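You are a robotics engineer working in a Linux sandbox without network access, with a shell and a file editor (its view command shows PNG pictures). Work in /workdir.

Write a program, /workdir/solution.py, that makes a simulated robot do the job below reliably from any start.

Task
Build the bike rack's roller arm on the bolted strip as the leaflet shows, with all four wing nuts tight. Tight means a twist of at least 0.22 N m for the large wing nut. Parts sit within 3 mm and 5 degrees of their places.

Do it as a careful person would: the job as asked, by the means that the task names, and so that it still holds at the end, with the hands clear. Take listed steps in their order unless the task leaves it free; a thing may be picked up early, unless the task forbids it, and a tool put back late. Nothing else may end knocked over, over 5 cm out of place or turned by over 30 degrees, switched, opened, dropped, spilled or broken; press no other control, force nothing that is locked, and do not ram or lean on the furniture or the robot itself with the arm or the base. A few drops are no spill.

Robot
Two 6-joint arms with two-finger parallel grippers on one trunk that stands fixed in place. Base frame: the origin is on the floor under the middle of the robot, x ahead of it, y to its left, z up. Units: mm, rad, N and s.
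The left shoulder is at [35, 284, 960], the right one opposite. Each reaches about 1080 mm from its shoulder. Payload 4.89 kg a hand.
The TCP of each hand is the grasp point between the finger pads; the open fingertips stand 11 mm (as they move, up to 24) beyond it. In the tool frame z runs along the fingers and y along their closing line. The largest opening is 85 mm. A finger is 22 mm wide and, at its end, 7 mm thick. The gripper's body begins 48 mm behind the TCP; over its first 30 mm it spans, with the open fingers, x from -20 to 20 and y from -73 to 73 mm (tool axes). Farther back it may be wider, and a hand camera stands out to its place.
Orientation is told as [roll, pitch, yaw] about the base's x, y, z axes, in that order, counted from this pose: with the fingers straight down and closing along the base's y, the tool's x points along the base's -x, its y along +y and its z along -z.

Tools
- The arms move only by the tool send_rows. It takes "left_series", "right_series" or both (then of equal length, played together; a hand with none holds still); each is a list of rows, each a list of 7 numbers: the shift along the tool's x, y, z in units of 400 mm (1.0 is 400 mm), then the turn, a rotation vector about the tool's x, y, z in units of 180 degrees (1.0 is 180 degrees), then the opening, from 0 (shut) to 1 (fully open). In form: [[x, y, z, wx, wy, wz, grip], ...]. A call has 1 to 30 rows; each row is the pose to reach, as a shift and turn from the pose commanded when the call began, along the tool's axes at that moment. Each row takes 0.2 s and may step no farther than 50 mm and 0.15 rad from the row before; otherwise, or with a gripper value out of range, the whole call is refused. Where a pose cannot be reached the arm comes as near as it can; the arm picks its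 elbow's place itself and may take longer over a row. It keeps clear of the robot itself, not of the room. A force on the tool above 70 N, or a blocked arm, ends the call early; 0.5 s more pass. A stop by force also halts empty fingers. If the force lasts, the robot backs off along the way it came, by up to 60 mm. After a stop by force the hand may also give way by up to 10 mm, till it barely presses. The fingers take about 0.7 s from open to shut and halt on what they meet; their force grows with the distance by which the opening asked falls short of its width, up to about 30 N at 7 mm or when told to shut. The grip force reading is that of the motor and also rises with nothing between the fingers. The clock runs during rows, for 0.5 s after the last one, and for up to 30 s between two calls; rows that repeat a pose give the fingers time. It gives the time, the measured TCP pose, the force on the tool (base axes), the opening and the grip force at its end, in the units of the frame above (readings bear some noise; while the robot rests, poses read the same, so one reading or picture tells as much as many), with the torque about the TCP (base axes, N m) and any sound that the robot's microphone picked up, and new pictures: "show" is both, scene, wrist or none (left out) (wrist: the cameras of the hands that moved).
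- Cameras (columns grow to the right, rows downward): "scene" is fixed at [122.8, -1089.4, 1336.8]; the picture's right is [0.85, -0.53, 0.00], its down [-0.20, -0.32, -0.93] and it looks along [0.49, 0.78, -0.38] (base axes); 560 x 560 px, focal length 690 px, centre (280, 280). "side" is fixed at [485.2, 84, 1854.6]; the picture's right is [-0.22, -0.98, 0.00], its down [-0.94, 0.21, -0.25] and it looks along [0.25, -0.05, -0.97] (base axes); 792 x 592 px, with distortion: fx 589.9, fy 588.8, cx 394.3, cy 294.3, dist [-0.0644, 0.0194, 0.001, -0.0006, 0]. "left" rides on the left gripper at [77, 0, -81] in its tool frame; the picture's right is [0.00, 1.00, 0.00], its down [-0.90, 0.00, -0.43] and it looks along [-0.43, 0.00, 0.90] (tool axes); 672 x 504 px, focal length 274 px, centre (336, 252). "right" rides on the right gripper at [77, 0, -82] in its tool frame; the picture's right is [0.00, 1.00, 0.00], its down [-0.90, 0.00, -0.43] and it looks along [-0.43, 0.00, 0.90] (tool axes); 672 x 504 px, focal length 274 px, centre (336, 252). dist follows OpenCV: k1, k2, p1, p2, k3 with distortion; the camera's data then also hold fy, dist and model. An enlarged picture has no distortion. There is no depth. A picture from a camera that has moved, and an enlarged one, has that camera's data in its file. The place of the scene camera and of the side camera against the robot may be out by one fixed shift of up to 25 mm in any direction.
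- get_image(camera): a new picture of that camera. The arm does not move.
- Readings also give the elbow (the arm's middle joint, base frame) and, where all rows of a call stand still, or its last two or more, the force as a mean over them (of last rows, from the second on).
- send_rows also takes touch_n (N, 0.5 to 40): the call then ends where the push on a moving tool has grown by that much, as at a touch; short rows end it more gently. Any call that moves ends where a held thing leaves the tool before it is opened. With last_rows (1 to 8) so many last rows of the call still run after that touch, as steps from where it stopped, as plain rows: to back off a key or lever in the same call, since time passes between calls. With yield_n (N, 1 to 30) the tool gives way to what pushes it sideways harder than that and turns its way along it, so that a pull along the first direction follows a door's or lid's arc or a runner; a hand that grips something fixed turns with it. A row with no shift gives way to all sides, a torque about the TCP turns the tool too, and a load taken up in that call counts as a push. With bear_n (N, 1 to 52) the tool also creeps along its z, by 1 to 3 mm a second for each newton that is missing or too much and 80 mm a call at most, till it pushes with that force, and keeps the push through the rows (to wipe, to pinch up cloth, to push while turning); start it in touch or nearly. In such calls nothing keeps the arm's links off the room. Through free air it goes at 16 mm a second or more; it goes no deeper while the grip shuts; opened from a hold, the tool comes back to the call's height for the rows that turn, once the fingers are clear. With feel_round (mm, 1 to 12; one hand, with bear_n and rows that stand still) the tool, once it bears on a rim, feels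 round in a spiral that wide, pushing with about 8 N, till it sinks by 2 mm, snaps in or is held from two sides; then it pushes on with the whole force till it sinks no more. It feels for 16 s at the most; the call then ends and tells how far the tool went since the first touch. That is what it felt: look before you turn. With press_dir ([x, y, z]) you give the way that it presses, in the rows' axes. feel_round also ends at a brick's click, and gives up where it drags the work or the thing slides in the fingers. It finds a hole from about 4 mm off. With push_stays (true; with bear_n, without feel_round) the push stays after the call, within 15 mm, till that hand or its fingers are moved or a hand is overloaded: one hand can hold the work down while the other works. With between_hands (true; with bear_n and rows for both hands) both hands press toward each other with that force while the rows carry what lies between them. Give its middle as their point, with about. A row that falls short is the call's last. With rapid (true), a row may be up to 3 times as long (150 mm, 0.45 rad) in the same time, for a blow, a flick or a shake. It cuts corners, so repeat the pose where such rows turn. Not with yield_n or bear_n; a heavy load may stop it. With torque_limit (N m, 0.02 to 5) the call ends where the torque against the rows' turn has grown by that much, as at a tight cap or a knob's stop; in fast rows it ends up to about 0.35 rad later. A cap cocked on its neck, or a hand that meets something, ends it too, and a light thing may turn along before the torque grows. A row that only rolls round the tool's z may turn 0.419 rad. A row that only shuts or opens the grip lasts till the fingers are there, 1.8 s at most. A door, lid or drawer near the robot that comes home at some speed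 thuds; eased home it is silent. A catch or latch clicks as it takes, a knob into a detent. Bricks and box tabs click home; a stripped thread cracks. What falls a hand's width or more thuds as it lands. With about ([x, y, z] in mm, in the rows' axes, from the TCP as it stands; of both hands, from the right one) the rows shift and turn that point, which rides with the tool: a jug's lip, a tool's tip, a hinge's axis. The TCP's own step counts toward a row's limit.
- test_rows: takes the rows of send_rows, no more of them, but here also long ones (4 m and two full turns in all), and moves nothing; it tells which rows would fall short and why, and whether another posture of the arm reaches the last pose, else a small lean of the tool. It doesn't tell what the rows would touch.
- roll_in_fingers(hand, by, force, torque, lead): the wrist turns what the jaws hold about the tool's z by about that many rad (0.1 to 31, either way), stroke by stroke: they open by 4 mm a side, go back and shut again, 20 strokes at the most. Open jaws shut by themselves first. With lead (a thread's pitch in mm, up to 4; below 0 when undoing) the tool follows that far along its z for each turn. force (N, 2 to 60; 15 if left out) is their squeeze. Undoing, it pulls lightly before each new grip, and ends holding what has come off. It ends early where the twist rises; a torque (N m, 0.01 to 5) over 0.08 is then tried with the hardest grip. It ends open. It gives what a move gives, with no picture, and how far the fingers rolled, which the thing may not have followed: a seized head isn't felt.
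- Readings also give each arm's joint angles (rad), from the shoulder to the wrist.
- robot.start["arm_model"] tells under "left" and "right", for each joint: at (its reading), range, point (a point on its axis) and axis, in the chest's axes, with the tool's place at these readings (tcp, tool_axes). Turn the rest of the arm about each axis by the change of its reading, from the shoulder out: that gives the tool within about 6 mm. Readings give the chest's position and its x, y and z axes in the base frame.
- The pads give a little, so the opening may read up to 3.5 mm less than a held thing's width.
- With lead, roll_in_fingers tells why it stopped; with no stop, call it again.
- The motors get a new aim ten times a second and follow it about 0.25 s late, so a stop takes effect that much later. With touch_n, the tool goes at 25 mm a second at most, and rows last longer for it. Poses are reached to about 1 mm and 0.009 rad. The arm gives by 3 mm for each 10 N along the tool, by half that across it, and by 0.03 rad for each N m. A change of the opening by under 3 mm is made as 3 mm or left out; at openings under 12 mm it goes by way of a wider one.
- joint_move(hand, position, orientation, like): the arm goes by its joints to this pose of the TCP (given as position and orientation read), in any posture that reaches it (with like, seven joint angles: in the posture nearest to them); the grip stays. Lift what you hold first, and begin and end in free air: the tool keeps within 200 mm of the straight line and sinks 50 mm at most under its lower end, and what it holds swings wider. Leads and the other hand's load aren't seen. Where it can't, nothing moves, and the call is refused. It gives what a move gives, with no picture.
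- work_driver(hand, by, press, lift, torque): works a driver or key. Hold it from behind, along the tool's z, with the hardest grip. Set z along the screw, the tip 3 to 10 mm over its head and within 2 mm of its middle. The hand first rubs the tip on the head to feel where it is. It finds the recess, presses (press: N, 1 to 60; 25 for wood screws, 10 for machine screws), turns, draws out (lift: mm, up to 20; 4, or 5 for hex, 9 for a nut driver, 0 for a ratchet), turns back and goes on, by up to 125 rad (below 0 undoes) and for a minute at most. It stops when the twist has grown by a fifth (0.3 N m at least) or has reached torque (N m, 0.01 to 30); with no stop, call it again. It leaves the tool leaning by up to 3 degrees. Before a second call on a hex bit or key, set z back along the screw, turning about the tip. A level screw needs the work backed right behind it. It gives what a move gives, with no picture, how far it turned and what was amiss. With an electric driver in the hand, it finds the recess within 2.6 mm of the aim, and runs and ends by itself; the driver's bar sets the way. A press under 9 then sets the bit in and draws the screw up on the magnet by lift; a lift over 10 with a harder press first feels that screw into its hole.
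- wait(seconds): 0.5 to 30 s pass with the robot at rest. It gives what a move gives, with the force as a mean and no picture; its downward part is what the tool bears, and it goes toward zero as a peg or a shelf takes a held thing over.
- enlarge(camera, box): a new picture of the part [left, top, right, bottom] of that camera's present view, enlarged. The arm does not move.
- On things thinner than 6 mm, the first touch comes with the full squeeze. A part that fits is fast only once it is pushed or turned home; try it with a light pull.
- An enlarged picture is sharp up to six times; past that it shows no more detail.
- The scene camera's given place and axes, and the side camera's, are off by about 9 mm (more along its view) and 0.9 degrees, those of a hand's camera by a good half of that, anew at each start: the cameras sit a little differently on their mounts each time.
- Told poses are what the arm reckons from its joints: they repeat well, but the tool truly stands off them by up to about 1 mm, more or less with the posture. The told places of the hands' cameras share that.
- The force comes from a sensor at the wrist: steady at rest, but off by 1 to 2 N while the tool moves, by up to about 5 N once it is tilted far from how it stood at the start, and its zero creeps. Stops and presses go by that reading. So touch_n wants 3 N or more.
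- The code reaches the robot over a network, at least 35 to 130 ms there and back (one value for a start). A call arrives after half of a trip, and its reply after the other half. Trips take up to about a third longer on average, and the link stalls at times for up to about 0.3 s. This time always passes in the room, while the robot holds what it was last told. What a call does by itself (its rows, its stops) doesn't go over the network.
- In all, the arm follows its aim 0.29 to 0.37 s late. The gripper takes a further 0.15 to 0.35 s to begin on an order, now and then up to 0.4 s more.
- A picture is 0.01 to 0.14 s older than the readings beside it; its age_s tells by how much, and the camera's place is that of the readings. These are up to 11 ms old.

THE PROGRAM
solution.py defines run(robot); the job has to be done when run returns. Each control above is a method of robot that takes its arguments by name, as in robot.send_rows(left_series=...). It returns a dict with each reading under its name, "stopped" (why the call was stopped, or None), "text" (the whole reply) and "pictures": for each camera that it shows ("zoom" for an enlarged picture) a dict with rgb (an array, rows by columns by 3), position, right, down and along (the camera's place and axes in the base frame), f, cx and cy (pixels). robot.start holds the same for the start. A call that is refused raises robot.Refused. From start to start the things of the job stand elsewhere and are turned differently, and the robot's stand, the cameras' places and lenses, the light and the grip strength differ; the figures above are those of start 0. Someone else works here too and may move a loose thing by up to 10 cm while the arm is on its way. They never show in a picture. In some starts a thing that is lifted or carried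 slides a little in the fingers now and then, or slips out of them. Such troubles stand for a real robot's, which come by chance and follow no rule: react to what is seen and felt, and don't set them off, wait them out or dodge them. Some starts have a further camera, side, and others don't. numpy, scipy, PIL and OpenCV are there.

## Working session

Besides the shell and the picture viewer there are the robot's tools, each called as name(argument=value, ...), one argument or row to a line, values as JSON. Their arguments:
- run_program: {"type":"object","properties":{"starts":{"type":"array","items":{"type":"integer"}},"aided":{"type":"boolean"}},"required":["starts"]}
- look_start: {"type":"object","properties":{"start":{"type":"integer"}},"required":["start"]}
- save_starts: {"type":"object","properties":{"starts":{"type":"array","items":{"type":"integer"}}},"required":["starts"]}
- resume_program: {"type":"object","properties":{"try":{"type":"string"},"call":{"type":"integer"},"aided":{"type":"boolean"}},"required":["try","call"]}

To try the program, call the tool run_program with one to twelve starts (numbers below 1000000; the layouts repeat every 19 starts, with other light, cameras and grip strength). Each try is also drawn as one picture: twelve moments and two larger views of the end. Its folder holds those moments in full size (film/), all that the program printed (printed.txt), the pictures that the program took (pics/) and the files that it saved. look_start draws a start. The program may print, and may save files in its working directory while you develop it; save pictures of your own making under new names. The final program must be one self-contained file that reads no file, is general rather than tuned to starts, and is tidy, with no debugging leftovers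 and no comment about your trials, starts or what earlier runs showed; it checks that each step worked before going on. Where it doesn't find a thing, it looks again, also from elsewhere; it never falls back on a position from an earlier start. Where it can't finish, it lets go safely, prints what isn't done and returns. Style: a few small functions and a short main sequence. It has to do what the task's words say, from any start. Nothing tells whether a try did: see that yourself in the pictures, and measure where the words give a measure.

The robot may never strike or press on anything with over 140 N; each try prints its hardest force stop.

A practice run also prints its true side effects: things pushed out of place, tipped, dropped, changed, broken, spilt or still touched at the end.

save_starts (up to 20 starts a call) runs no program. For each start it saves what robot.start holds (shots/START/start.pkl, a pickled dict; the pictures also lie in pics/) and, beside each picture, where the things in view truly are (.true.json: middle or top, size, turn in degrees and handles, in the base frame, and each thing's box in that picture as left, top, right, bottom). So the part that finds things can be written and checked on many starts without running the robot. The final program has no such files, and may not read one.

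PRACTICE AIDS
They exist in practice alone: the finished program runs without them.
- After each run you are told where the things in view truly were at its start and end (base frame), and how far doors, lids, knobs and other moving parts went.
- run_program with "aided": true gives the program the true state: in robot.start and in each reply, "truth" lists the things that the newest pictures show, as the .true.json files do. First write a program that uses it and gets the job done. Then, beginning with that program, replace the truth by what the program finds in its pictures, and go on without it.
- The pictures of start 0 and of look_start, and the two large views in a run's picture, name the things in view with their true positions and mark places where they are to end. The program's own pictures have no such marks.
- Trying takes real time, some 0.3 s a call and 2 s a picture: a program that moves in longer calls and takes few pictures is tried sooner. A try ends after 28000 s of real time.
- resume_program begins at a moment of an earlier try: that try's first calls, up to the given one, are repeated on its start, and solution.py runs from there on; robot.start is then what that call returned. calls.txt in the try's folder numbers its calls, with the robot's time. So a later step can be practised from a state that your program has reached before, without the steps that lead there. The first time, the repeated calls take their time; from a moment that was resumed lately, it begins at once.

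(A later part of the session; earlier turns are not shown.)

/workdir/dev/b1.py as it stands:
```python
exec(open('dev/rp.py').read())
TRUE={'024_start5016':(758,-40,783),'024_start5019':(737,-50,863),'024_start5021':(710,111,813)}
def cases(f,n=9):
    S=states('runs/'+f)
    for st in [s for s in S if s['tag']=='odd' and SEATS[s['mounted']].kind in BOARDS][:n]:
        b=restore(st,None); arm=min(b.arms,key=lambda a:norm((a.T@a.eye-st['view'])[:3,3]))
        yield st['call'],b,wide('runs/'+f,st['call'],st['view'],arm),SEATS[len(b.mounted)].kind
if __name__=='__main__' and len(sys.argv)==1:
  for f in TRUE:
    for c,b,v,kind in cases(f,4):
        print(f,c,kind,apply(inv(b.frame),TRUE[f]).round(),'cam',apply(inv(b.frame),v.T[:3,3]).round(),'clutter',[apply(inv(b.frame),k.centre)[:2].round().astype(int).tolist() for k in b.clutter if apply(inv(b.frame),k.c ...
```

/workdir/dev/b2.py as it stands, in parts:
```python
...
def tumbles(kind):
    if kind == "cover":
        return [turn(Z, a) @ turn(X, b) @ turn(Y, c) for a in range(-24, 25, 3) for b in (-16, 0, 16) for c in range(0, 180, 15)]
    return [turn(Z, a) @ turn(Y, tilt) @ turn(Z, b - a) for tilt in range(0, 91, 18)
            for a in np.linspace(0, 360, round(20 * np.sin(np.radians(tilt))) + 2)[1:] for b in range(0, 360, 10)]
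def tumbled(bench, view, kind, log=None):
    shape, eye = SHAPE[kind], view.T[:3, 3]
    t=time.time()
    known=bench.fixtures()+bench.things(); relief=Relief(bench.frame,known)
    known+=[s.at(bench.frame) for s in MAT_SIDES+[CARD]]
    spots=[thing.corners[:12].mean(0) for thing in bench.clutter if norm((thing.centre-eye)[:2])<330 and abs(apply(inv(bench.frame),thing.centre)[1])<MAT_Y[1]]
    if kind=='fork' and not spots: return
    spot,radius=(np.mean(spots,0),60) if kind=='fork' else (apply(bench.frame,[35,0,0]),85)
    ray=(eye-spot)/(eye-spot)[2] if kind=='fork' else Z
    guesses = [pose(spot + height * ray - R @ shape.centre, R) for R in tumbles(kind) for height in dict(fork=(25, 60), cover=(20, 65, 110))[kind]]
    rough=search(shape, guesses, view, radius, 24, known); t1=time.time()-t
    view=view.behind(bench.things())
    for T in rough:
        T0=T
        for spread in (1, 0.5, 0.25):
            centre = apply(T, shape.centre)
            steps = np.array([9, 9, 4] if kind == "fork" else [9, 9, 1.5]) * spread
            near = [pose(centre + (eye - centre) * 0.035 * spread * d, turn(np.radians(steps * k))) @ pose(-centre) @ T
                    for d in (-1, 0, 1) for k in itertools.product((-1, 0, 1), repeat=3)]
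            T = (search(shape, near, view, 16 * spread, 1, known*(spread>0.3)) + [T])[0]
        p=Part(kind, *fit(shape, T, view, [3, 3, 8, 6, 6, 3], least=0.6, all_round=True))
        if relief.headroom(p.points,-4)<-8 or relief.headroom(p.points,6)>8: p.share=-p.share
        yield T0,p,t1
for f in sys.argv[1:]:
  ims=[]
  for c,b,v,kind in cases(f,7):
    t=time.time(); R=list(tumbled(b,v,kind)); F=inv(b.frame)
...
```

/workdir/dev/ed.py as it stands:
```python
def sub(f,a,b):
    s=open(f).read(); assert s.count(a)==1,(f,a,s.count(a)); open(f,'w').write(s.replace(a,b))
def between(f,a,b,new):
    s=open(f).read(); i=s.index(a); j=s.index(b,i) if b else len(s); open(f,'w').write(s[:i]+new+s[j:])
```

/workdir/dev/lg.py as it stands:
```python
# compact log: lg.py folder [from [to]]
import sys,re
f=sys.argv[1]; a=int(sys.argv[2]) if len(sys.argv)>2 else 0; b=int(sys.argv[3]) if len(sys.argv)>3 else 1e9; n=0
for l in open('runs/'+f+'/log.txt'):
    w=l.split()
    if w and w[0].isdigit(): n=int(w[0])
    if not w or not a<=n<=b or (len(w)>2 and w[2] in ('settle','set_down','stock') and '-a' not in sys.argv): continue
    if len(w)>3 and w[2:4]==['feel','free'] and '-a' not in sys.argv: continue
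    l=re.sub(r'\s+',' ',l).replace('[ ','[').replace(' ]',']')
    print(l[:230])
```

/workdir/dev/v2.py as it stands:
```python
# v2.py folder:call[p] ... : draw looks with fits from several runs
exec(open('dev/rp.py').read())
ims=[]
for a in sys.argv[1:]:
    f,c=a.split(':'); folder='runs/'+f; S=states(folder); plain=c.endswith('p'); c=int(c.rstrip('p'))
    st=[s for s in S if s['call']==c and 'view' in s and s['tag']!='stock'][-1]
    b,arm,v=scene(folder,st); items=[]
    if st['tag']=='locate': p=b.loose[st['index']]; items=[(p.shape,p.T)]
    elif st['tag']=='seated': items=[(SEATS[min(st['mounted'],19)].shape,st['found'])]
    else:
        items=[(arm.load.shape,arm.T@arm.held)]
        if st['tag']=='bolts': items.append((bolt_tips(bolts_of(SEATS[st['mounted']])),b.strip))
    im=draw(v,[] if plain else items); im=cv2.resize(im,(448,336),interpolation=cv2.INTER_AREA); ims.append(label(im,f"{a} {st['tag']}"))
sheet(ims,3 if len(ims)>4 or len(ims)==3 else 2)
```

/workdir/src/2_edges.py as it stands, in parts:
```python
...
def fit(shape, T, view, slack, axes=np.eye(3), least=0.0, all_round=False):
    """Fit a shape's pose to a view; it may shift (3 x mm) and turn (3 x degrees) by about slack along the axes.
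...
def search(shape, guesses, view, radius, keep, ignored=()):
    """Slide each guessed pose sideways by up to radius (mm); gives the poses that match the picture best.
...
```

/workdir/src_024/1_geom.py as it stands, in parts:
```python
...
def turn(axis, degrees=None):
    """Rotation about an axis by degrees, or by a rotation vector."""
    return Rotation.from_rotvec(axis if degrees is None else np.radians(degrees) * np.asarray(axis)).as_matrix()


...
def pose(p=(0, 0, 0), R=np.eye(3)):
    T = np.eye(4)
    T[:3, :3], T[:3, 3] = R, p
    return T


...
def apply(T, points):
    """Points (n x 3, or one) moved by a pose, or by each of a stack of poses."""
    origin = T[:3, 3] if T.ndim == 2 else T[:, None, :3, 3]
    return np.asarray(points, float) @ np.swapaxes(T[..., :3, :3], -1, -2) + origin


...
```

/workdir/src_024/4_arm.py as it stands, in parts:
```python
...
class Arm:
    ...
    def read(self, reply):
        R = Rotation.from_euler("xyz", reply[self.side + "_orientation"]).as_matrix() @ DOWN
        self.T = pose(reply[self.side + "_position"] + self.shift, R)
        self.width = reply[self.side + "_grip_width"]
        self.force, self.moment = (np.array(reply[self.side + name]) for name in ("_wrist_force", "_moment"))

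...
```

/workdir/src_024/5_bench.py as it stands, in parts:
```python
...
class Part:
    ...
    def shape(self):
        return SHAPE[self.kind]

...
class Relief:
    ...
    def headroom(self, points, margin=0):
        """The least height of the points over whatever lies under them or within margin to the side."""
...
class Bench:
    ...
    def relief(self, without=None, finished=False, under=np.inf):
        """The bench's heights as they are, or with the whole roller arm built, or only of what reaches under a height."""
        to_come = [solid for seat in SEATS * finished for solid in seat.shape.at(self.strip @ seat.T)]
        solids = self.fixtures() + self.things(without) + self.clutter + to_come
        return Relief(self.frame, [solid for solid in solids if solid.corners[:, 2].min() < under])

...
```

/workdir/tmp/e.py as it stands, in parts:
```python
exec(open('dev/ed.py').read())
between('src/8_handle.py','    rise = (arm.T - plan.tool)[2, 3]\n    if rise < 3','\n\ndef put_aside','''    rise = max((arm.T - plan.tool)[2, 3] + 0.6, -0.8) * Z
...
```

```bash
cd /workdir && export OMP_NUM_THREADS=1; python3 - <<'E'
exec(open('dev/ed.py').read())
f='dev/b2.py'
between(f,"        for spread in (1, 0.5, 0.25):","        if relief.headroom(p.points,-4)",'''        for spread in (1, 0.5, 0.25):
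            centre = apply(T, shape.centre)
            steps = np.array([9, 9, 4] if kind == "fork" else [8, 9, 1.5]) * spread
            rolls = range(-9, 10) if kind=='cover' and spread==1 else (-1,0,1)
            near = [pose(centre + (eye - centre) * 0.035 * spread * d, turn(np.radians(steps * k))) @ pose(-centre) @ T
                    for d in (-1, 0, 1) for k in itertools.product((-1, 0, 1),rolls,(-1,0,1))]
            T = (search(shape, near, view, 16 * spread, 1, known*(spread>0.3)) + [T])[0]
        p=Part(kind, *fit(shape, T, view, [3, 3, 8, 6, 6, 3], least=0.6 if kind=='fork' else 0.9, all_round=True))
''')
sub(f,"for c in range(0, 180, 15)]","for c in range(0, 180, 30)]")
sub(f,"cases(f,7)","cases(f,9)")
E
timeout 550 python3 dev/b2.py 024_start5019
```

```text
024_start5019 278 seen 1.0 3s 31s best 2 0.87 [-1. -0.  0.] tilt 61 good [2] other 0.53
024_start5019 283 seen 1.0 3s 33s best 20 0.36 [ 15. -16. -12.] tilt 88 good [] other 0.36
024_start5019 289 seen 1.0 4s 33s best 22 0.46 [ 7. -0. -7.] tilt 84 good [] other 0.46
024_start5019 295 seen 0.4 3s 29s best 9 0.80 [ 5. -0. -2.] tilt 52 good [7, 9, 19] other 0.68
024_start5019 301 seen 0.8 3s 30s best 4 0.74 [ 21. -57. -21.] tilt 52 good [] other 0.74
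024_start5019 307 seen 0.7 3s 31s best 2 0.65 [ 29.  19. -70.] tilt 70 good [4, 7, 10] other 0.65
024_start5019 313 seen 0.8 3s 32s best 1 0.66 [ 23. -11. -56.] tilt 70 good [18] other 0.66
024_start5019 319 seen 0.0 1s 17s best 20 0.01 [ 46.  23. -49.] tilt 86 good [] other 0.01
024_start5019 325 seen 0.0 1s 21s best 12 0.08 [ 27.  27. -69.] tilt 83 good [] other 0.08
```

```bash
cd /workdir && export OMP_NUM_THREADS=1; python3 dev/lg.py 024_start5017 325 343 -a | cut -c1-150; python3 dev/v2.py 024_start5017:335 024_start5017:337 024_start5017:354; grep -h "feel touch" runs/02[14]_*/log.txt | wc -l;  python3 dev/sum.py runs/021_* runs/024_* | grep "wa@" | grep " b[.0-9]* T" | cut -c1-200
```

```text
 325 678.8 seated 0 0.93 d[-0.7 -0.9 1.5] a[1.2 -0. 0.2] 
 325 678.8 === seat 12 washer [141.5 107.] cpu 57 16:13:09 
 325 678.8 pick washer right cost 18 tilt 0 twist 4 open 34 grasp 0 
 328 686.8 locate washer 26 0.77 d[0.6 0.4 0.] a[-0.3 -0.1 -0.1] at [0.4 -344.9 13.3] r0 e90 
 329 690.8 feel free left [1. 0.1 -0.1] F [0.3 0.1 1.2] 
 330 690.8 locate washer 7 0.79 d[0.4 -0.3 0.3] a[-0.1 -0.2 2.] at [0.8 -345.2 13.5] r-0 e90 
 332 693.2 settle 2 [0.5 0.5 0.6] 0.20 
 333 694.7 shut 23.20 F [-0.6 0. 0.1] 
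 333 694.7 picked True w 23.20 of 24 
 335 700.5 hold True tight 0.72 broad 0.72 d[0.3 0. 0.] a[-0.3 -0. -0.] w 23.20 
 335 700.5 bolts 0.38 d[0. 0. 0.] a[0. 0. 0.] total d[0.5 0.1 0.3] a[0. 0. -0.1] 
 337 701.9 hold True tight 0.71 broad 0.72 d[0.1 0. -0.] a[-0.2 0.2 -0.] w 23.20 
 337 701.9 bolts 0.78 d[-0.2 0.1 -0.2] a[0. -0. 0.2] total d[0.3 0.2 0.1] a[0. -0. 0.1] 
 341 706.6 settle 3 [-0.9 0.1 1.2] 0.15 
 342 709.4 feel touch left [0.8 0.2 6.] F [1.2 -0.3 1.4] 
 343 711.5 feel touch left [-0. 0.2 6.] F [0.6 -0.1 1.4] 
421
15wa@255/525 Rwat0 l.88 l.77 w-1.2 h.76 b.83 T8.5 s.82 
13wa@356/789 Rwat0 l.71 l.86 w+0.0 <DROP washer [5. 38. 139.]#364> * Rwat15 l.70 l.72 w-1.2 h.79 b.80 T11.5 T11.1 T3.5 s.67 
14wa@416/841 Rwat0 l.88 l.76 w-1.1 <DROP washer [7. -36. 138.]#424> * Rwat56 l.77 l.83 w-1.1 h.90 b.81 T3.4 s.89 
14wa@256/539 Rwat0 l.67 l.81 w-0.1 h.73 b.74 T9. s.81 
14wa@260/524 Rwat0 l.73 l.82 w-0.1 h.77 b.81 T9.1 s.78 
12wa@325/679 Rwat0 l.77 l.79 w-0.8 h.72 b.38 h.71 b.78 T6. T6. T6. T6. T6. T6.2 T6. T6.3 T5.9 T6.2 h.74 b.82 <DROP washer [0. 142. 124.]#355> s.36@None s.57@8.00 <missed washer.#361> * odd+ Lwat5 l.71
14wa@395/800 Rwat0 l.72 l.79 w-0.1 <DROP washer [4. -132. 149.]#403> * odd- * odd- * odd- * odd+ * odd- * odd+ * odd- * odd- * odd- Rwat5 l.88 replan Rwat1 l.87 l.72 w-0.4 h.80 b.85 T10.6 T10.6 T10.5 
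```

```bash
cd /workdir && export OMP_NUM_THREADS=1; for f in runs/018_* runs/02[14]_*; do awk -v f=$(basename $f) '/=== seat/{k=$6} /feel touch/&&(k=="cover"||k=="fork"){t=t" T"} /pick /{t=""} /seated/&&(k=="cover"||k=="fork"){print f,k,t,$0}' $f/log.txt; done | sed 's/\s\+/ /g; s/_start/ /' | cut -c1-110 | sort -k3,3
```

```text
018 10 cover 226 515.2 seated 0 0.84 d[-0.6 -0.6 -0.1] a[ 0.2 -0. 0.2]
018 13 cover 220 475.9 seated 0 0.91 d[0.1 0. 0.8] a[ 0.1 -0. 0.2]
018 14 cover 229 475.8 seated 0 0.83 d[ 0.2 -0.1 0.4] a[-0.1 0. 0.2]
018 17 cover 218 464.3 seated 0 0.85 d[-0.5 -1.4 0.6] a[ 0.3 -0. -0.1]
018 5 cover T T 244 535.1 seated 0 0.83 d[ 0.7 -2.6 2.4] a[-1. 0.1 0.1]
021 104 cover 207 440.7 seated 0 0.91 d[-0.5 -0.5 -0.3] a[ 0. -0. -0.2]
021 5136 cover 324 717.1 seated 0 0.88 d[-0.1 1.3 -0.2] a[-0. 0. -0.1]
021 5138 cover 385 766.0 seated 0 0.80 d[-0.1 0.8 -0.3] a[ 0. 0. -0.2]
021 5141 cover T T T T T 372 765.6 seated 0 0.83 d[-0.1 -1.3 -0.5] a[-0.1 -0. -0.5]
021 5142 cover 298 659.1 seated 0 0.51 d[ 0.2 -0.8 -0.3] a[0.1 0. 0. ]
021 5145 cover T 398 826.8 seated 0 0.84 d[ 0.8 1. -0.4] a[ 0.1 -0. 0. ]
021 5146 cover 309 645.0 seated 0 0.97 d[ 0.3 2.6 -0.5] a[ 0.3 -0. -0.1]
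021 95 cover T T T T T T T T T T 219 505.5 seated 0 0.88 d[-0.8 -0.4 -0.2] a[ 0.1 -0. -0. ]
021 96 cover 207 459.1 seated 0 0.89 d[ 0.1 -0. -0.4] a[-0.1 0. 0.1]
021 97 cover 262 554.8 seated 0 0.91 d[ 0.4 -0.6 -0.4] a[ 0.1 0. -0.2]
021 98 cover 223 476.5 seated 0 0.85 d[ 0. -2.6 -0.2] a[0. 0. 0.1]
021 99 cover 226 508.6 seated 0 0.85 d[-0.2 1.1 -0.1] a[-0.1 -0. -0. ]
024 108 cover 224 494.4 seated 0 0.91 d[-0.3 0.6 -0.3] a[-0. -0. -0.1]
024 109 cover T 219 489.5 seated 0 0.85 d[-0.4 2.5 1.2] a[ 1.3 -0. 0.4]
024 113 cover 228 469.7 seated 0 0.93 d[ 0.1 -0.7 0.1] a[-0.1 0. 0.1]
024 5017 cover 325 678.8 seated 0 0.93 d[-0.7 -0.9 1.5] a[ 1.2 -0. 0.2]
024 5023 cover 270 599.8 seated 0 0.84 d[-0.2 2.6 -0.6] a[ 0.1 -0. 0.1]
024 5025 cover 237 514.2 seated 0 0.94 d[ 0.1 -0. -0.5] a[-0. 0. -0.]
018 10 fork 179 419.4 seated 0 0.47 d[ 0.2 -0.8 -0.1] a[-0.3 -0.5 -0.1]
018 13 fork 173 375.0 seated 0 0.70 d[-0.8 0.1 0.6] a[ 0. -0.4 0.1]
018 14 fork 181 372.5 seated 0 0.55 d[ 0.3 -1.2 0.7] a[ 0.3 -0.6 0.4]
018 17 fork 174 371.8 seated 0 0.57 d[ 0. -1.1 0.8] a[ 0.3 -0.6 0.3]
018 5 fork 196 439.9 seated 0 0.59 d[-0.5 0.2 0.2] a[-0.1 -1. -0.2]
021 104 fork 156 326.3 seated 0 0.49 d[-0.4 -0.2 -0.4] a[-0.4 -0.5 -0.5]
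021 5136 fork 265 595.4 seated 0 0.45 d[-0.3 0.8 -0. ] a[-0.4 -0.5 -0.3]
021 5138 fork 325 646.1 seated 0 0.75 d[-0.7 0.9 -0.6] a[-0.1 -2.1 -0.1]
021 5141 fork 321 667.9 seated 0 0.49 d[-0.3 -0.2 0.1] a[-0.1 -0.7 -0.6]
021 5142 fork 237 535.4 seated 0 0.46 d[-0.6 1. -0.1] a[-0.2 -0.6 -0.7]
021 5145 fork 338 706.7 seated 0 0.55 d[-0.8 0.1 -0.3] a[-0.3 -0.4 -0.1]
021 5146 fork 236 497.6 seated 0 0.50 d[-0.5 0.1 0.3] a[ 0.2 -0.3 0.1]
021 95 fork 163 387.0 seated 0 0.73 d[-0.3 -0.4 -0.9] a[-0.2 -2.2 -0.1]
021 96 fork 164 369.2 seated 0 0.80 d[-0.7 -0.4 -0.8] a[-0. -1.3 -0.1]
021 97 fork 215 461.3 seated 0 0.40 d[-0.5 -1. -0. ] a[-0.6 -0.3 -0.2]
021 98 fork 174 374.8 seated 0 0.46 d[-0.1 0.1 -0. ] a[-0.8 -0.3 -0.2]
021 99 fork 179 411.1 seated 0 0.76 d[-0.5 0.8 -0.5] a[ 0. -1.2 -0.2]
024 105 fork 181 422.6 seated 0 0.56 d[-0.1 -0.4 -0.4] a[ 0.2 -0.1 0. ]
024 108 fork 178 392.8 seated 0 0.59 d[-0.6 -0.3 0. ] a[-0.7 -0.8 -0.3]
024 109 fork 166 373.0 seated 0 0.54 d[-0.5 -1. 0.7] a[ 0.1 -0.4 0.2]
024 113 fork 182 377.3 seated 0 0.76 d[-0.5 -0.4 -0.4] a[-0. -0.3 0.2]
024 5017 fork 251 528.7 seated 0 0.55 d[ 0. -0.3 -0.4] a[-0.1 -0.1 0. ]
024 5019 fork 208 464.7 seated 0 0.54 d[-0.4 0.1 -0.2] a[-0.3 -0.5 -0.2]
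024 5020 fork 385 836.7 seated 0 0.83 d[-0.4 0.4 -0.3] a[-0.1 -0.4 0.1]
024 5023 fork 210 478.8 seated 0 0.55 d[-0.2 0.1 -0. ] a[ 0. -0.6 -0.2]
024 5025 fork 190 403.8 seated 0 0.57 d[-0.4 0.9 -0.3] a[-0.1 -0.6 -0.2]
```

```bash
cd /workdir && for f in runs/02[14]_*; do awk -v f=$(basename $f) '/=== seat/{k=$6} /seated 0/{print f,k,$0}' $f/log.txt; done | sed 's/\[/ /g; s/\]/ /g; s/\s\+/ /g' | awk '{z=$11; if(z>mx[$2]||!($2 in mx))mx[$2]=z; if(z<mn[$2])mn[$2]=z; n[$2]++; if(z>1.7)print} END{for(k in n)print k,n[k],mn[k],mx[k]}'; grep -h "seated" runs/02[14]_*/log.txt | grep -v "seated 0 " | wc -l
```

```text
021_start95 roller 85 207.7 seated 0 0.74 d 0.1 -0.8 2.1 a -0. -0.4 0. 
021_start98 roller 93 204.3 seated 0 0.71 d 0.2 0.1 1.8 a -0.2 -0.4 -0.1 
024_start109 roller 65 160.2 seated 0 0.70 d -0.8 -0.1 1.8 a 0.1 -0.6 -0.1 
flange 96 -0.4 0.8
spacer 88 -0.8 0.7
washer 62 -0.7 1.
roller 48 -0.4 2.1
cover 18 -0.6 1.5
fork 21 -0.9 0.7
2
```

```bash
cd /workdir; wc -l src/*; ls dev runs | head -100
```

```text
   77 src/1_geom.py
  241 src/2_edges.py
   93 src/3_parts.py
  248 src/4_arm.py
  105 src/5_bench.py
  181 src/6_find.py
  288 src/7_plan.py
  347 src/8_handle.py
   90 src/8_nuts.py
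   82 src/9_main.py
 1752 total
dev:
b1.py
b2.py
ba.py
ba2.py
base0.py
c1.py
c2.py
c3.py
c4.py
c5.py
cal5.py
cv.py
dbg.py
e1.py
e10.py
e2.py
e3.py
e4.py
e5.py
ed.py
f1.py
f2.py
f3.py
f4.py
f5.py
f6.py
f7.py
f8.py
f9.py
geo1.py
geo2.py
h2.py
hack.py
lg.py
mk.sh
n1.py
nturn.py
o1.py
o2.py
off.py
p1.py
p2.py
p3.py
p4.py
p5.py
p6.py
p7.py
rect.py
res.py
rolls.py
rp.py
s1.py
s2.py
s3.py
sum.py
t1.py
v1.py
v2.py
v3.py
v4.py
v5.py
x1.py
x2.py
x3.py
x4.py
x5.py

runs:
002_start0
003_start5
004_start5
005_start5
006_start5
007_start5
008_start5
009_start5
010_start0
010_start10
010_start14
010_start17
011_start1
011_start11
011_start13
011_start15
011_start18
011_start2
011_start3
011_start4
011_start5
011_start7
011_start8
011_start9
012_start0
013_start0
014_start0
014_start1
014_start5
014_start9
015_start0
```

```bash
cd /workdir; cat src/1_geom.py src/2_edges.py
```

```text
"""Builds the bike rack's roller arm on its bolted strip, in the order of the leaflet.

Parts are found, and found again before each grasp and each insertion, by fitting edge models to the
pictures of the hand cameras. Poses are 4 x 4 matrices in mm; angles are in degrees.
"""
import copy
import itertools
from contextlib import suppress
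from dataclasses import dataclass, field, replace
from functools import cached_property, lru_cache, partial

import cv2
import numpy as np
from scipy.spatial.transform import Rotation

# ---------------------------------------------------------------- poses

X, Y, Z = np.eye(3)
norm = np.linalg.norm


def unit(v):
    return v / norm(v, axis=-1, keepdims=True)


def turn(axis, degrees=None):
    """Rotation about an axis by degrees, or by a rotation vector."""
    return Rotation.from_rotvec(axis if degrees is None else np.radians(degrees) * np.asarray(axis)).as_matrix()


def rotvec(R):
    return Rotation.from_matrix(R).as_rotvec()


def swing(a, b):
    """The shortest rotation that takes direction a to direction b."""
    return Rotation.align_vectors([b], [a])[0].as_matrix()


def pose(p=(0, 0, 0), R=np.eye(3)):
    T = np.eye(4)
    T[:3, :3], T[:3, 3] = R, p
    return T


def spin(axis, degrees):
    return pose(R=turn(axis, degrees))


def inv(T):
    return pose(-T[:3, :3].T @ T[:3, 3], T[:3, :3].T)


def apply(T, points):
    """Points (n x 3, or one) moved by a pose, or by each of a stack of poses."""
    origin = T[:3, 3] if T.ndim == 2 else T[:, None, :3, 3]
    return np.asarray(points, float) @ np.swapaxes(T[..., :3, :3], -1, -2) + origin


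def shifted(T, by):
    T = T.copy()
    T[..., :3, 3] += by
    return T


def tilt_of(T):
    return np.degrees(np.arccos(np.clip(abs(T[..., 2, 2]), 0, 1)))


def levelled(T):
    return pose(T[:3, 3], swing(T[:3, 2], Z * np.sign(T[2, 2])) @ T[:3, :3])


def angle_between(A, B):
    return np.degrees(norm(rotvec(A[:3, :3].T @ B[:3, :3])))


# ---------------------------------------------------------------- shapes

def ring(radius, n=40, at=(0, 0)):
    a = (np.arange(n) + 0.5) * 2 * np.pi / n
    return np.c_[np.cos(a), np.sin(a)] * radius + at


def rectangle(dx, dy, at=(0, 0)):
    return np.array([[dx, -dy], [dx, dy], [-dx, dy], [-dx, -dy]], float) + at


def outward(outline):
    """An anticlockwise outline in the plane z = 0, and the normals of its sides."""
    flat = np.c_[outline, np.zeros(len(outline))]
    return flat, unit(np.cross(np.roll(flat, -1, 0) - flat, Z))


class Solid:
    """A convex body."""

    def __init__(self, corners, normals):
        self.corners, self.normals, self.offsets = corners, normals, (corners @ normals.T).max(0)
        self.centre = corners.mean(0)
        self.radius = norm(corners - self.centre, axis=1).max()

    def at(self, T):
        return Solid(apply(T, self.corners), self.normals @ T[:3, :3].T)

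    def hides(self, points, eye, margin):
        """Which points lie behind the body, grown by margin, as seen from eye."""
        rate, room = (eye - points) @ self.normals.T, self.offsets + margin - points @ self.normals.T
        t = room / np.where(abs(rate) < 1e-9, 1e-9, rate)
        return np.where(rate < 0, t, 0).max(1).clip(0) < np.where(rate >= 0, t, 1).min(1)


def prism(outline, z0, z1):
    flat, normals = outward(outline)
    return Solid(np.vstack([flat + z0 * Z, flat + z1 * Z]), np.vstack([normals, Z, -Z]))


def box(xs, ys, zs):
    return prism(rectangle(np.ptp(xs) / 2, np.ptp(ys) / 2, (np.mean(xs), np.mean(ys))), *zs)


class Shape:
    """A body made of prisms: points along its edges, and its convex pieces."""

    def __init__(self, step=1.5):
        self.step, self.solids = step, []
        self.edges = np.zeros((0, 13))  # point, stretch of edge, both faces' normals, seen only in outline

    def edge(self, a, b, n1, n2, T=np.eye(4), smooth=False):
        n = max(1, round(norm(b - a) / self.step))
        points = apply(T, a + (b - a) * (np.arange(n)[:, None] + 0.5) / n)
        rest = np.r_[T[:3, :3] @ (b - a) / n, T[:3, :3] @ n1, T[:3, :3] @ n2, smooth]
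        self.edges = np.vstack([self.edges, np.c_[points, np.tile(rest, (n, 1))]])

    def add(self, outline, z0, z1, T=np.eye(4), pieces=None, bevel=0.0):
        flat, normals = outward(outline)
        top, bottom = (z1 - bevel) * Z, (z0 + bevel) * Z
        for a, b, n, before in zip(flat, np.roll(flat, -1, 0), normals, np.roll(normals, 1, 0)):
            self.edge(a + top, b + top, n, Z, T)
            self.edge(a + bottom, b + bottom, n, -Z, T)
            self.edge(a + bottom, a + top, n, before, T, smooth=True)
        self.solids += [prism(piece, z0, z1).at(T) for piece in pieces or [outline]]
        return self

    def drill(self, radius, z0, z1, places=((0, 0),)):
        for place in places:
            rim = outward(ring(radius, 24, place))[0]
            for a, b in zip(rim, np.roll(rim, -1, 0)):
                self.edge(a + z1 * Z, b + z1 * Z, Z, Z)
                self.edge(a + z0 * Z, b + z0 * Z, -Z, -Z)
        return self

    def at(self, T):
        return [solid.at(T) for solid in self.solids]

    @cached_property
    def points(self):
        return self.edges[::1 + len(self.edges) // 400, :3]

    @cached_property
    def centre(self):
        return (self.edges[:, :3].min(0) + self.edges[:, :3].max(0)) / 2


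# ---------------------------------------------------------------- fitting shapes to pictures

class View:
    """A picture with its camera's pose; screens are the solids known to stand in the way."""

    def __init__(self, picture, T, screens=()):
        self.T, self.screens, self.rgb = T, list(screens), np.asarray(picture["rgb"])[..., :3]
        self.f, self.centre = picture["f"], np.array([picture["cx"], picture["cy"]]) - 0.5
        self.size = np.array(self.rgb.shape[1::-1])
        self.light = cv2.GaussianBlur((self.rgb.astype(np.float32) / 255) ** 2.2, (0, 0), 0.8)
        self.tone = np.sqrt(255 * self.light ** (1 / 2.2) + 8)

    def behind(self, screens, T=None):
        """The same picture with further screens, or as if taken from another pose."""
        view = copy.copy(self)
        view.screens, view.T = self.screens + screens, self.T if T is None else T
        return view

    def project(self, points):
        q = apply(inv(self.T), points)
        return q[..., :2] / np.maximum(q[..., 2:], 1) * self.f + self.centre

    def inside(self, uv, border=3):
        return ((uv > border) & (uv < self.size - 1 - border)).all(-1)

    def screened(self, points):
        hidden, eye = ~self.inside(self.project(points)), self.T[:3, 3]
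        if self.screens:
            towards = np.array([solid.centre for solid in self.screens]) - eye
            grazing = (towards ** 2).sum(1) - np.array([solid.radius + 1 for solid in self.screens]) ** 2
            near = (unit(points - eye) @ towards.T > np.sqrt(grazing.clip(0))).any(0) | (grazing < 0)
            for solid in itertools.compress(self.screens, near):
                hidden |= solid.hides(points, eye, 1.0)
        return hidden

    def visible_edges(self, shape, T):
        """The shape's edge points that can be seen: the points, their pixels, normals and weights.

        The weights add up to 1 if nothing stands in the way."""
        eye, e = apply(inv(T), self.T[:3, 3]), shape.edges
        front1, front2 = (((eye - e[:, :3]) * e[:, k:k + 3]).sum(1) > 0 for k in (6, 9))
        e = e[np.where(e[:, 12] > 0, front1 ^ front2, front1 | front2)]
        if len(shape.solids) > 1:
            e = e[~np.any([solid.hides(e[:, :3], eye, -0.25) for solid in shape.solids], 0)]
        points = apply(T, e[:, :3])
        uv, seen = self.project(points), ~self.screened(points)
        along = self.project(apply(T, e[:, :3] + 0.1 * e[:, 3:6])) - uv + 1e-9
        length = norm(along, axis=1)
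        return e[seen, :3], uv[seen], unit(along[seen, ::-1]) * [1, -1], length[seen] / length.sum()

    def find_edges(self, uv, normal, span):
        """For each edge point the best edge in the picture within span (pixels), and its clearness."""
        s = np.arange(-int(span) - 2, int(span) + 3)
        line = uv[:, None] + s[None, :, None] * normal[:, None]
        profile = sum(sample(self.light, line + k * normal[:, None, ::-1] * [1, -1]) for k in (-2, 0, 2)) / 3
        profile *= 3.6 * (profile.mean(1, keepdims=True) + 0.003) ** -0.77
        slope = norm(profile[:, 2:] - profile[:, :-2], axis=2)
        left, mid, right, s = slope[:, :-2], slope[:, 1:-1], slope[:, 2:], s[2:-2]
        clear = np.where((mid >= left) & (mid > right), mid ** 2 / (mid ** 2 + 0.5 ** 2), 0)
        best = (clear * np.exp(-(s / span) ** 2)).argmax(1)
        a, b, c, clear = (v[np.arange(len(best)), best] for v in (left, mid, right, clear))
        offset = s[best] + np.clip(0.5 * (c - a) / np.maximum(2 * b - a - c, 1e-6), -0.5, 0.5)
        return uv + offset[:, None] * normal, clear

    def top_view(self, image, frame, xs, ys):
        """The image laid on the frame's plane z = 0, and where it has any content."""
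        uv = self.project(apply(frame, np.stack(np.broadcast_arrays(xs[:, None], ys[None], 0.0), -1)))
        return sample(image, uv), self.inside(uv)


def sample(image, uv):
    uv = uv.astype(np.float32)
    return cv2.remap(image, uv[..., 0], uv[..., 1], cv2.INTER_LINEAR, borderMode=cv2.BORDER_REPLICATE)


def blot(image, uv, pen):
    """Blank out the hull of these pixels."""
    hull = cv2.convexHull(np.rint(uv).astype(np.int32))
    cv2.fillConvexPoly(image, hull, 0)
    cv2.polylines(image, [hull], True, 0, pen)


def fit(shape, T, view, slack, axes=np.eye(3), least=0.0, all_round=False):
    """Fit a shape's pose to a view; it may shift (3 x mm) and turn (3 x degrees) by about slack along the axes.

    Gives the pose and the share of the edges in view (of at least so much of all) that the picture bears out.
    With all_round, that share is low unless edges of every direction are borne out."""
    sigma, x = np.r_[slack[:3], np.radians(slack[3:])] + 1e-6, np.zeros(6)
    steps, centre = np.diag([0.1] * 3 + [0.002] * 3), apply(T, shape.centre)
    scale = view.f / max(apply(inv(view.T), centre)[2], 30)

    def nudged(by):
        R = turn(axes @ by[3:])
        return pose(centre + axes @ by[:3] - R @ centre, R) @ T

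    for reach in (3, 2, 1.2, 0.7, 0.5):
        points, uv, normal, weight = view.visible_edges(shape, nudged(x))
        if len(points) < 15:
            return T, 0.0
        found, clear = view.find_edges(uv, normal, max(reach * scale, 1.5))
        e, *moved = (((view.project(apply(nudged(at), points)) - found) * normal).sum(1) / scale
                     for at in (x, *(x + steps)))
        J, dx = (np.array(moved) - e).T / steps.sum(0), np.zeros(6)
        for width in (1, 0.5, 0.3):
            w = clear * weight / weight.mean() / (1 + ((e + J @ dx) / (width * reach)) ** 2) ** 2 / (0.5 * reach) ** 2
            dx = -np.linalg.solve(J.T * w @ J + np.diag(sigma ** -2), J.T * w @ e + x / sigma ** 2)
        x += dx
    support = clear * np.exp(-0.5 * ((e + J @ dx) / max(0.35, 0.9 / scale)) ** 2)
    facing = weight * (ring(1, 24) @ normal.T) ** 4 + 1e-9
    weakest = (facing @ support / facing.sum(1)).min() if all_round else 1
    return nudged(x), min(weight @ support / max(weight.sum(), least), weakest + 0.25)


def search(shape, guesses, view, radius, keep, ignored=()):
    """Slide each guessed pose sideways by up to radius (mm); gives the poses that match the picture best.

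    What is seen of the ignored solids does not count."""
    camera, outline = inv(view.T), apply(guesses[0], shape.points)
    scale = view.f / max(apply(camera, outline.mean(0))[2], 30)
    pixels, margin = view.project(outline), 1.3 * scale * (radius + 25)
    low = np.clip(pixels.min(0) - margin, 0, view.size - 20).astype(int)
    high = np.clip(pixels.max(0) + margin, low + 20, view.size).astype(int)
    step = 1.3 if radius < 12 else max(2.0, radius / 17)
    k = min(1.0, 2 / step / scale)
    tone = cv2.resize(view.tone[low[1]:high[1], low[0]:high[0]], None, fx=k, fy=k, interpolation=cv2.INTER_AREA)
    tone = cv2.GaussianBlur(tone, (0, 0), 0.6)
    g = (cv2.Sobel(tone, cv2.CV_32F, 1, 0) + 1j * cv2.Sobel(tone, cv2.CV_32F, 0, 1)) / 4
    field = (g * g).sum(2) / ((abs(g) ** 2).sum(2) + 0.7 ** 2)  # the edges' doubled directions
    field = np.dstack([field.real, field.imag]).astype(np.float32)
    for solid in ignored:
        blot(field, (view.project(solid.corners) - low + 0.5) * k - 0.5, 3)
    field = cv2.GaussianBlur(field, (0, 0), 1.2)
    ticks = np.arange(-(radius // step), radius // step + 1) * step
    shifts = np.array([(x, y, 0) for x in ticks for y in ticks if np.hypot(x, y) <= radius + 0.6])
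    ranked = []
    for T in guesses:
        points, _, normal, length = view.visible_edges(shape, T)
        if len(points) < 15:
            continue
        some = np.searchsorted(length.cumsum(), np.linspace(0.005, 0.995, 50 + len(points) // 8) * length.sum())
        doubled = (normal[some] @ [1, 1j]) ** 2
        weight = np.exp(3 * (doubled[:, None] / doubled).real).sum(1) ** -0.5  # rare directions count more
        q = (apply(camera @ T, points[some]) + (shifts @ camera[:3, :3].T)[:, None]).astype(np.float32)
        seen = sample(field, (q[..., :2] / q[..., 2:] * view.f + view.centre - low + 0.5) * k - 0.5)
        match = (seen[..., 0] * doubled.real + seen[..., 1] * doubled.imag) @ weight / weight.sum()
        ranked.append((match.max(), shifted(T, shifts[match.argmax()])))
    return [T for _, T in sorted(ranked, key=lambda entry: -entry[0])[:keep]]


def best_fit(shape, guesses, view, radius, slack, keep=3, **options):
    fits = [fit(shape, T, view, slack, **options) for T in search(shape, guesses, view, radius, keep)]
    return max(fits, key=lambda entry: entry[1], default=(guesses[0], 0.0))
```

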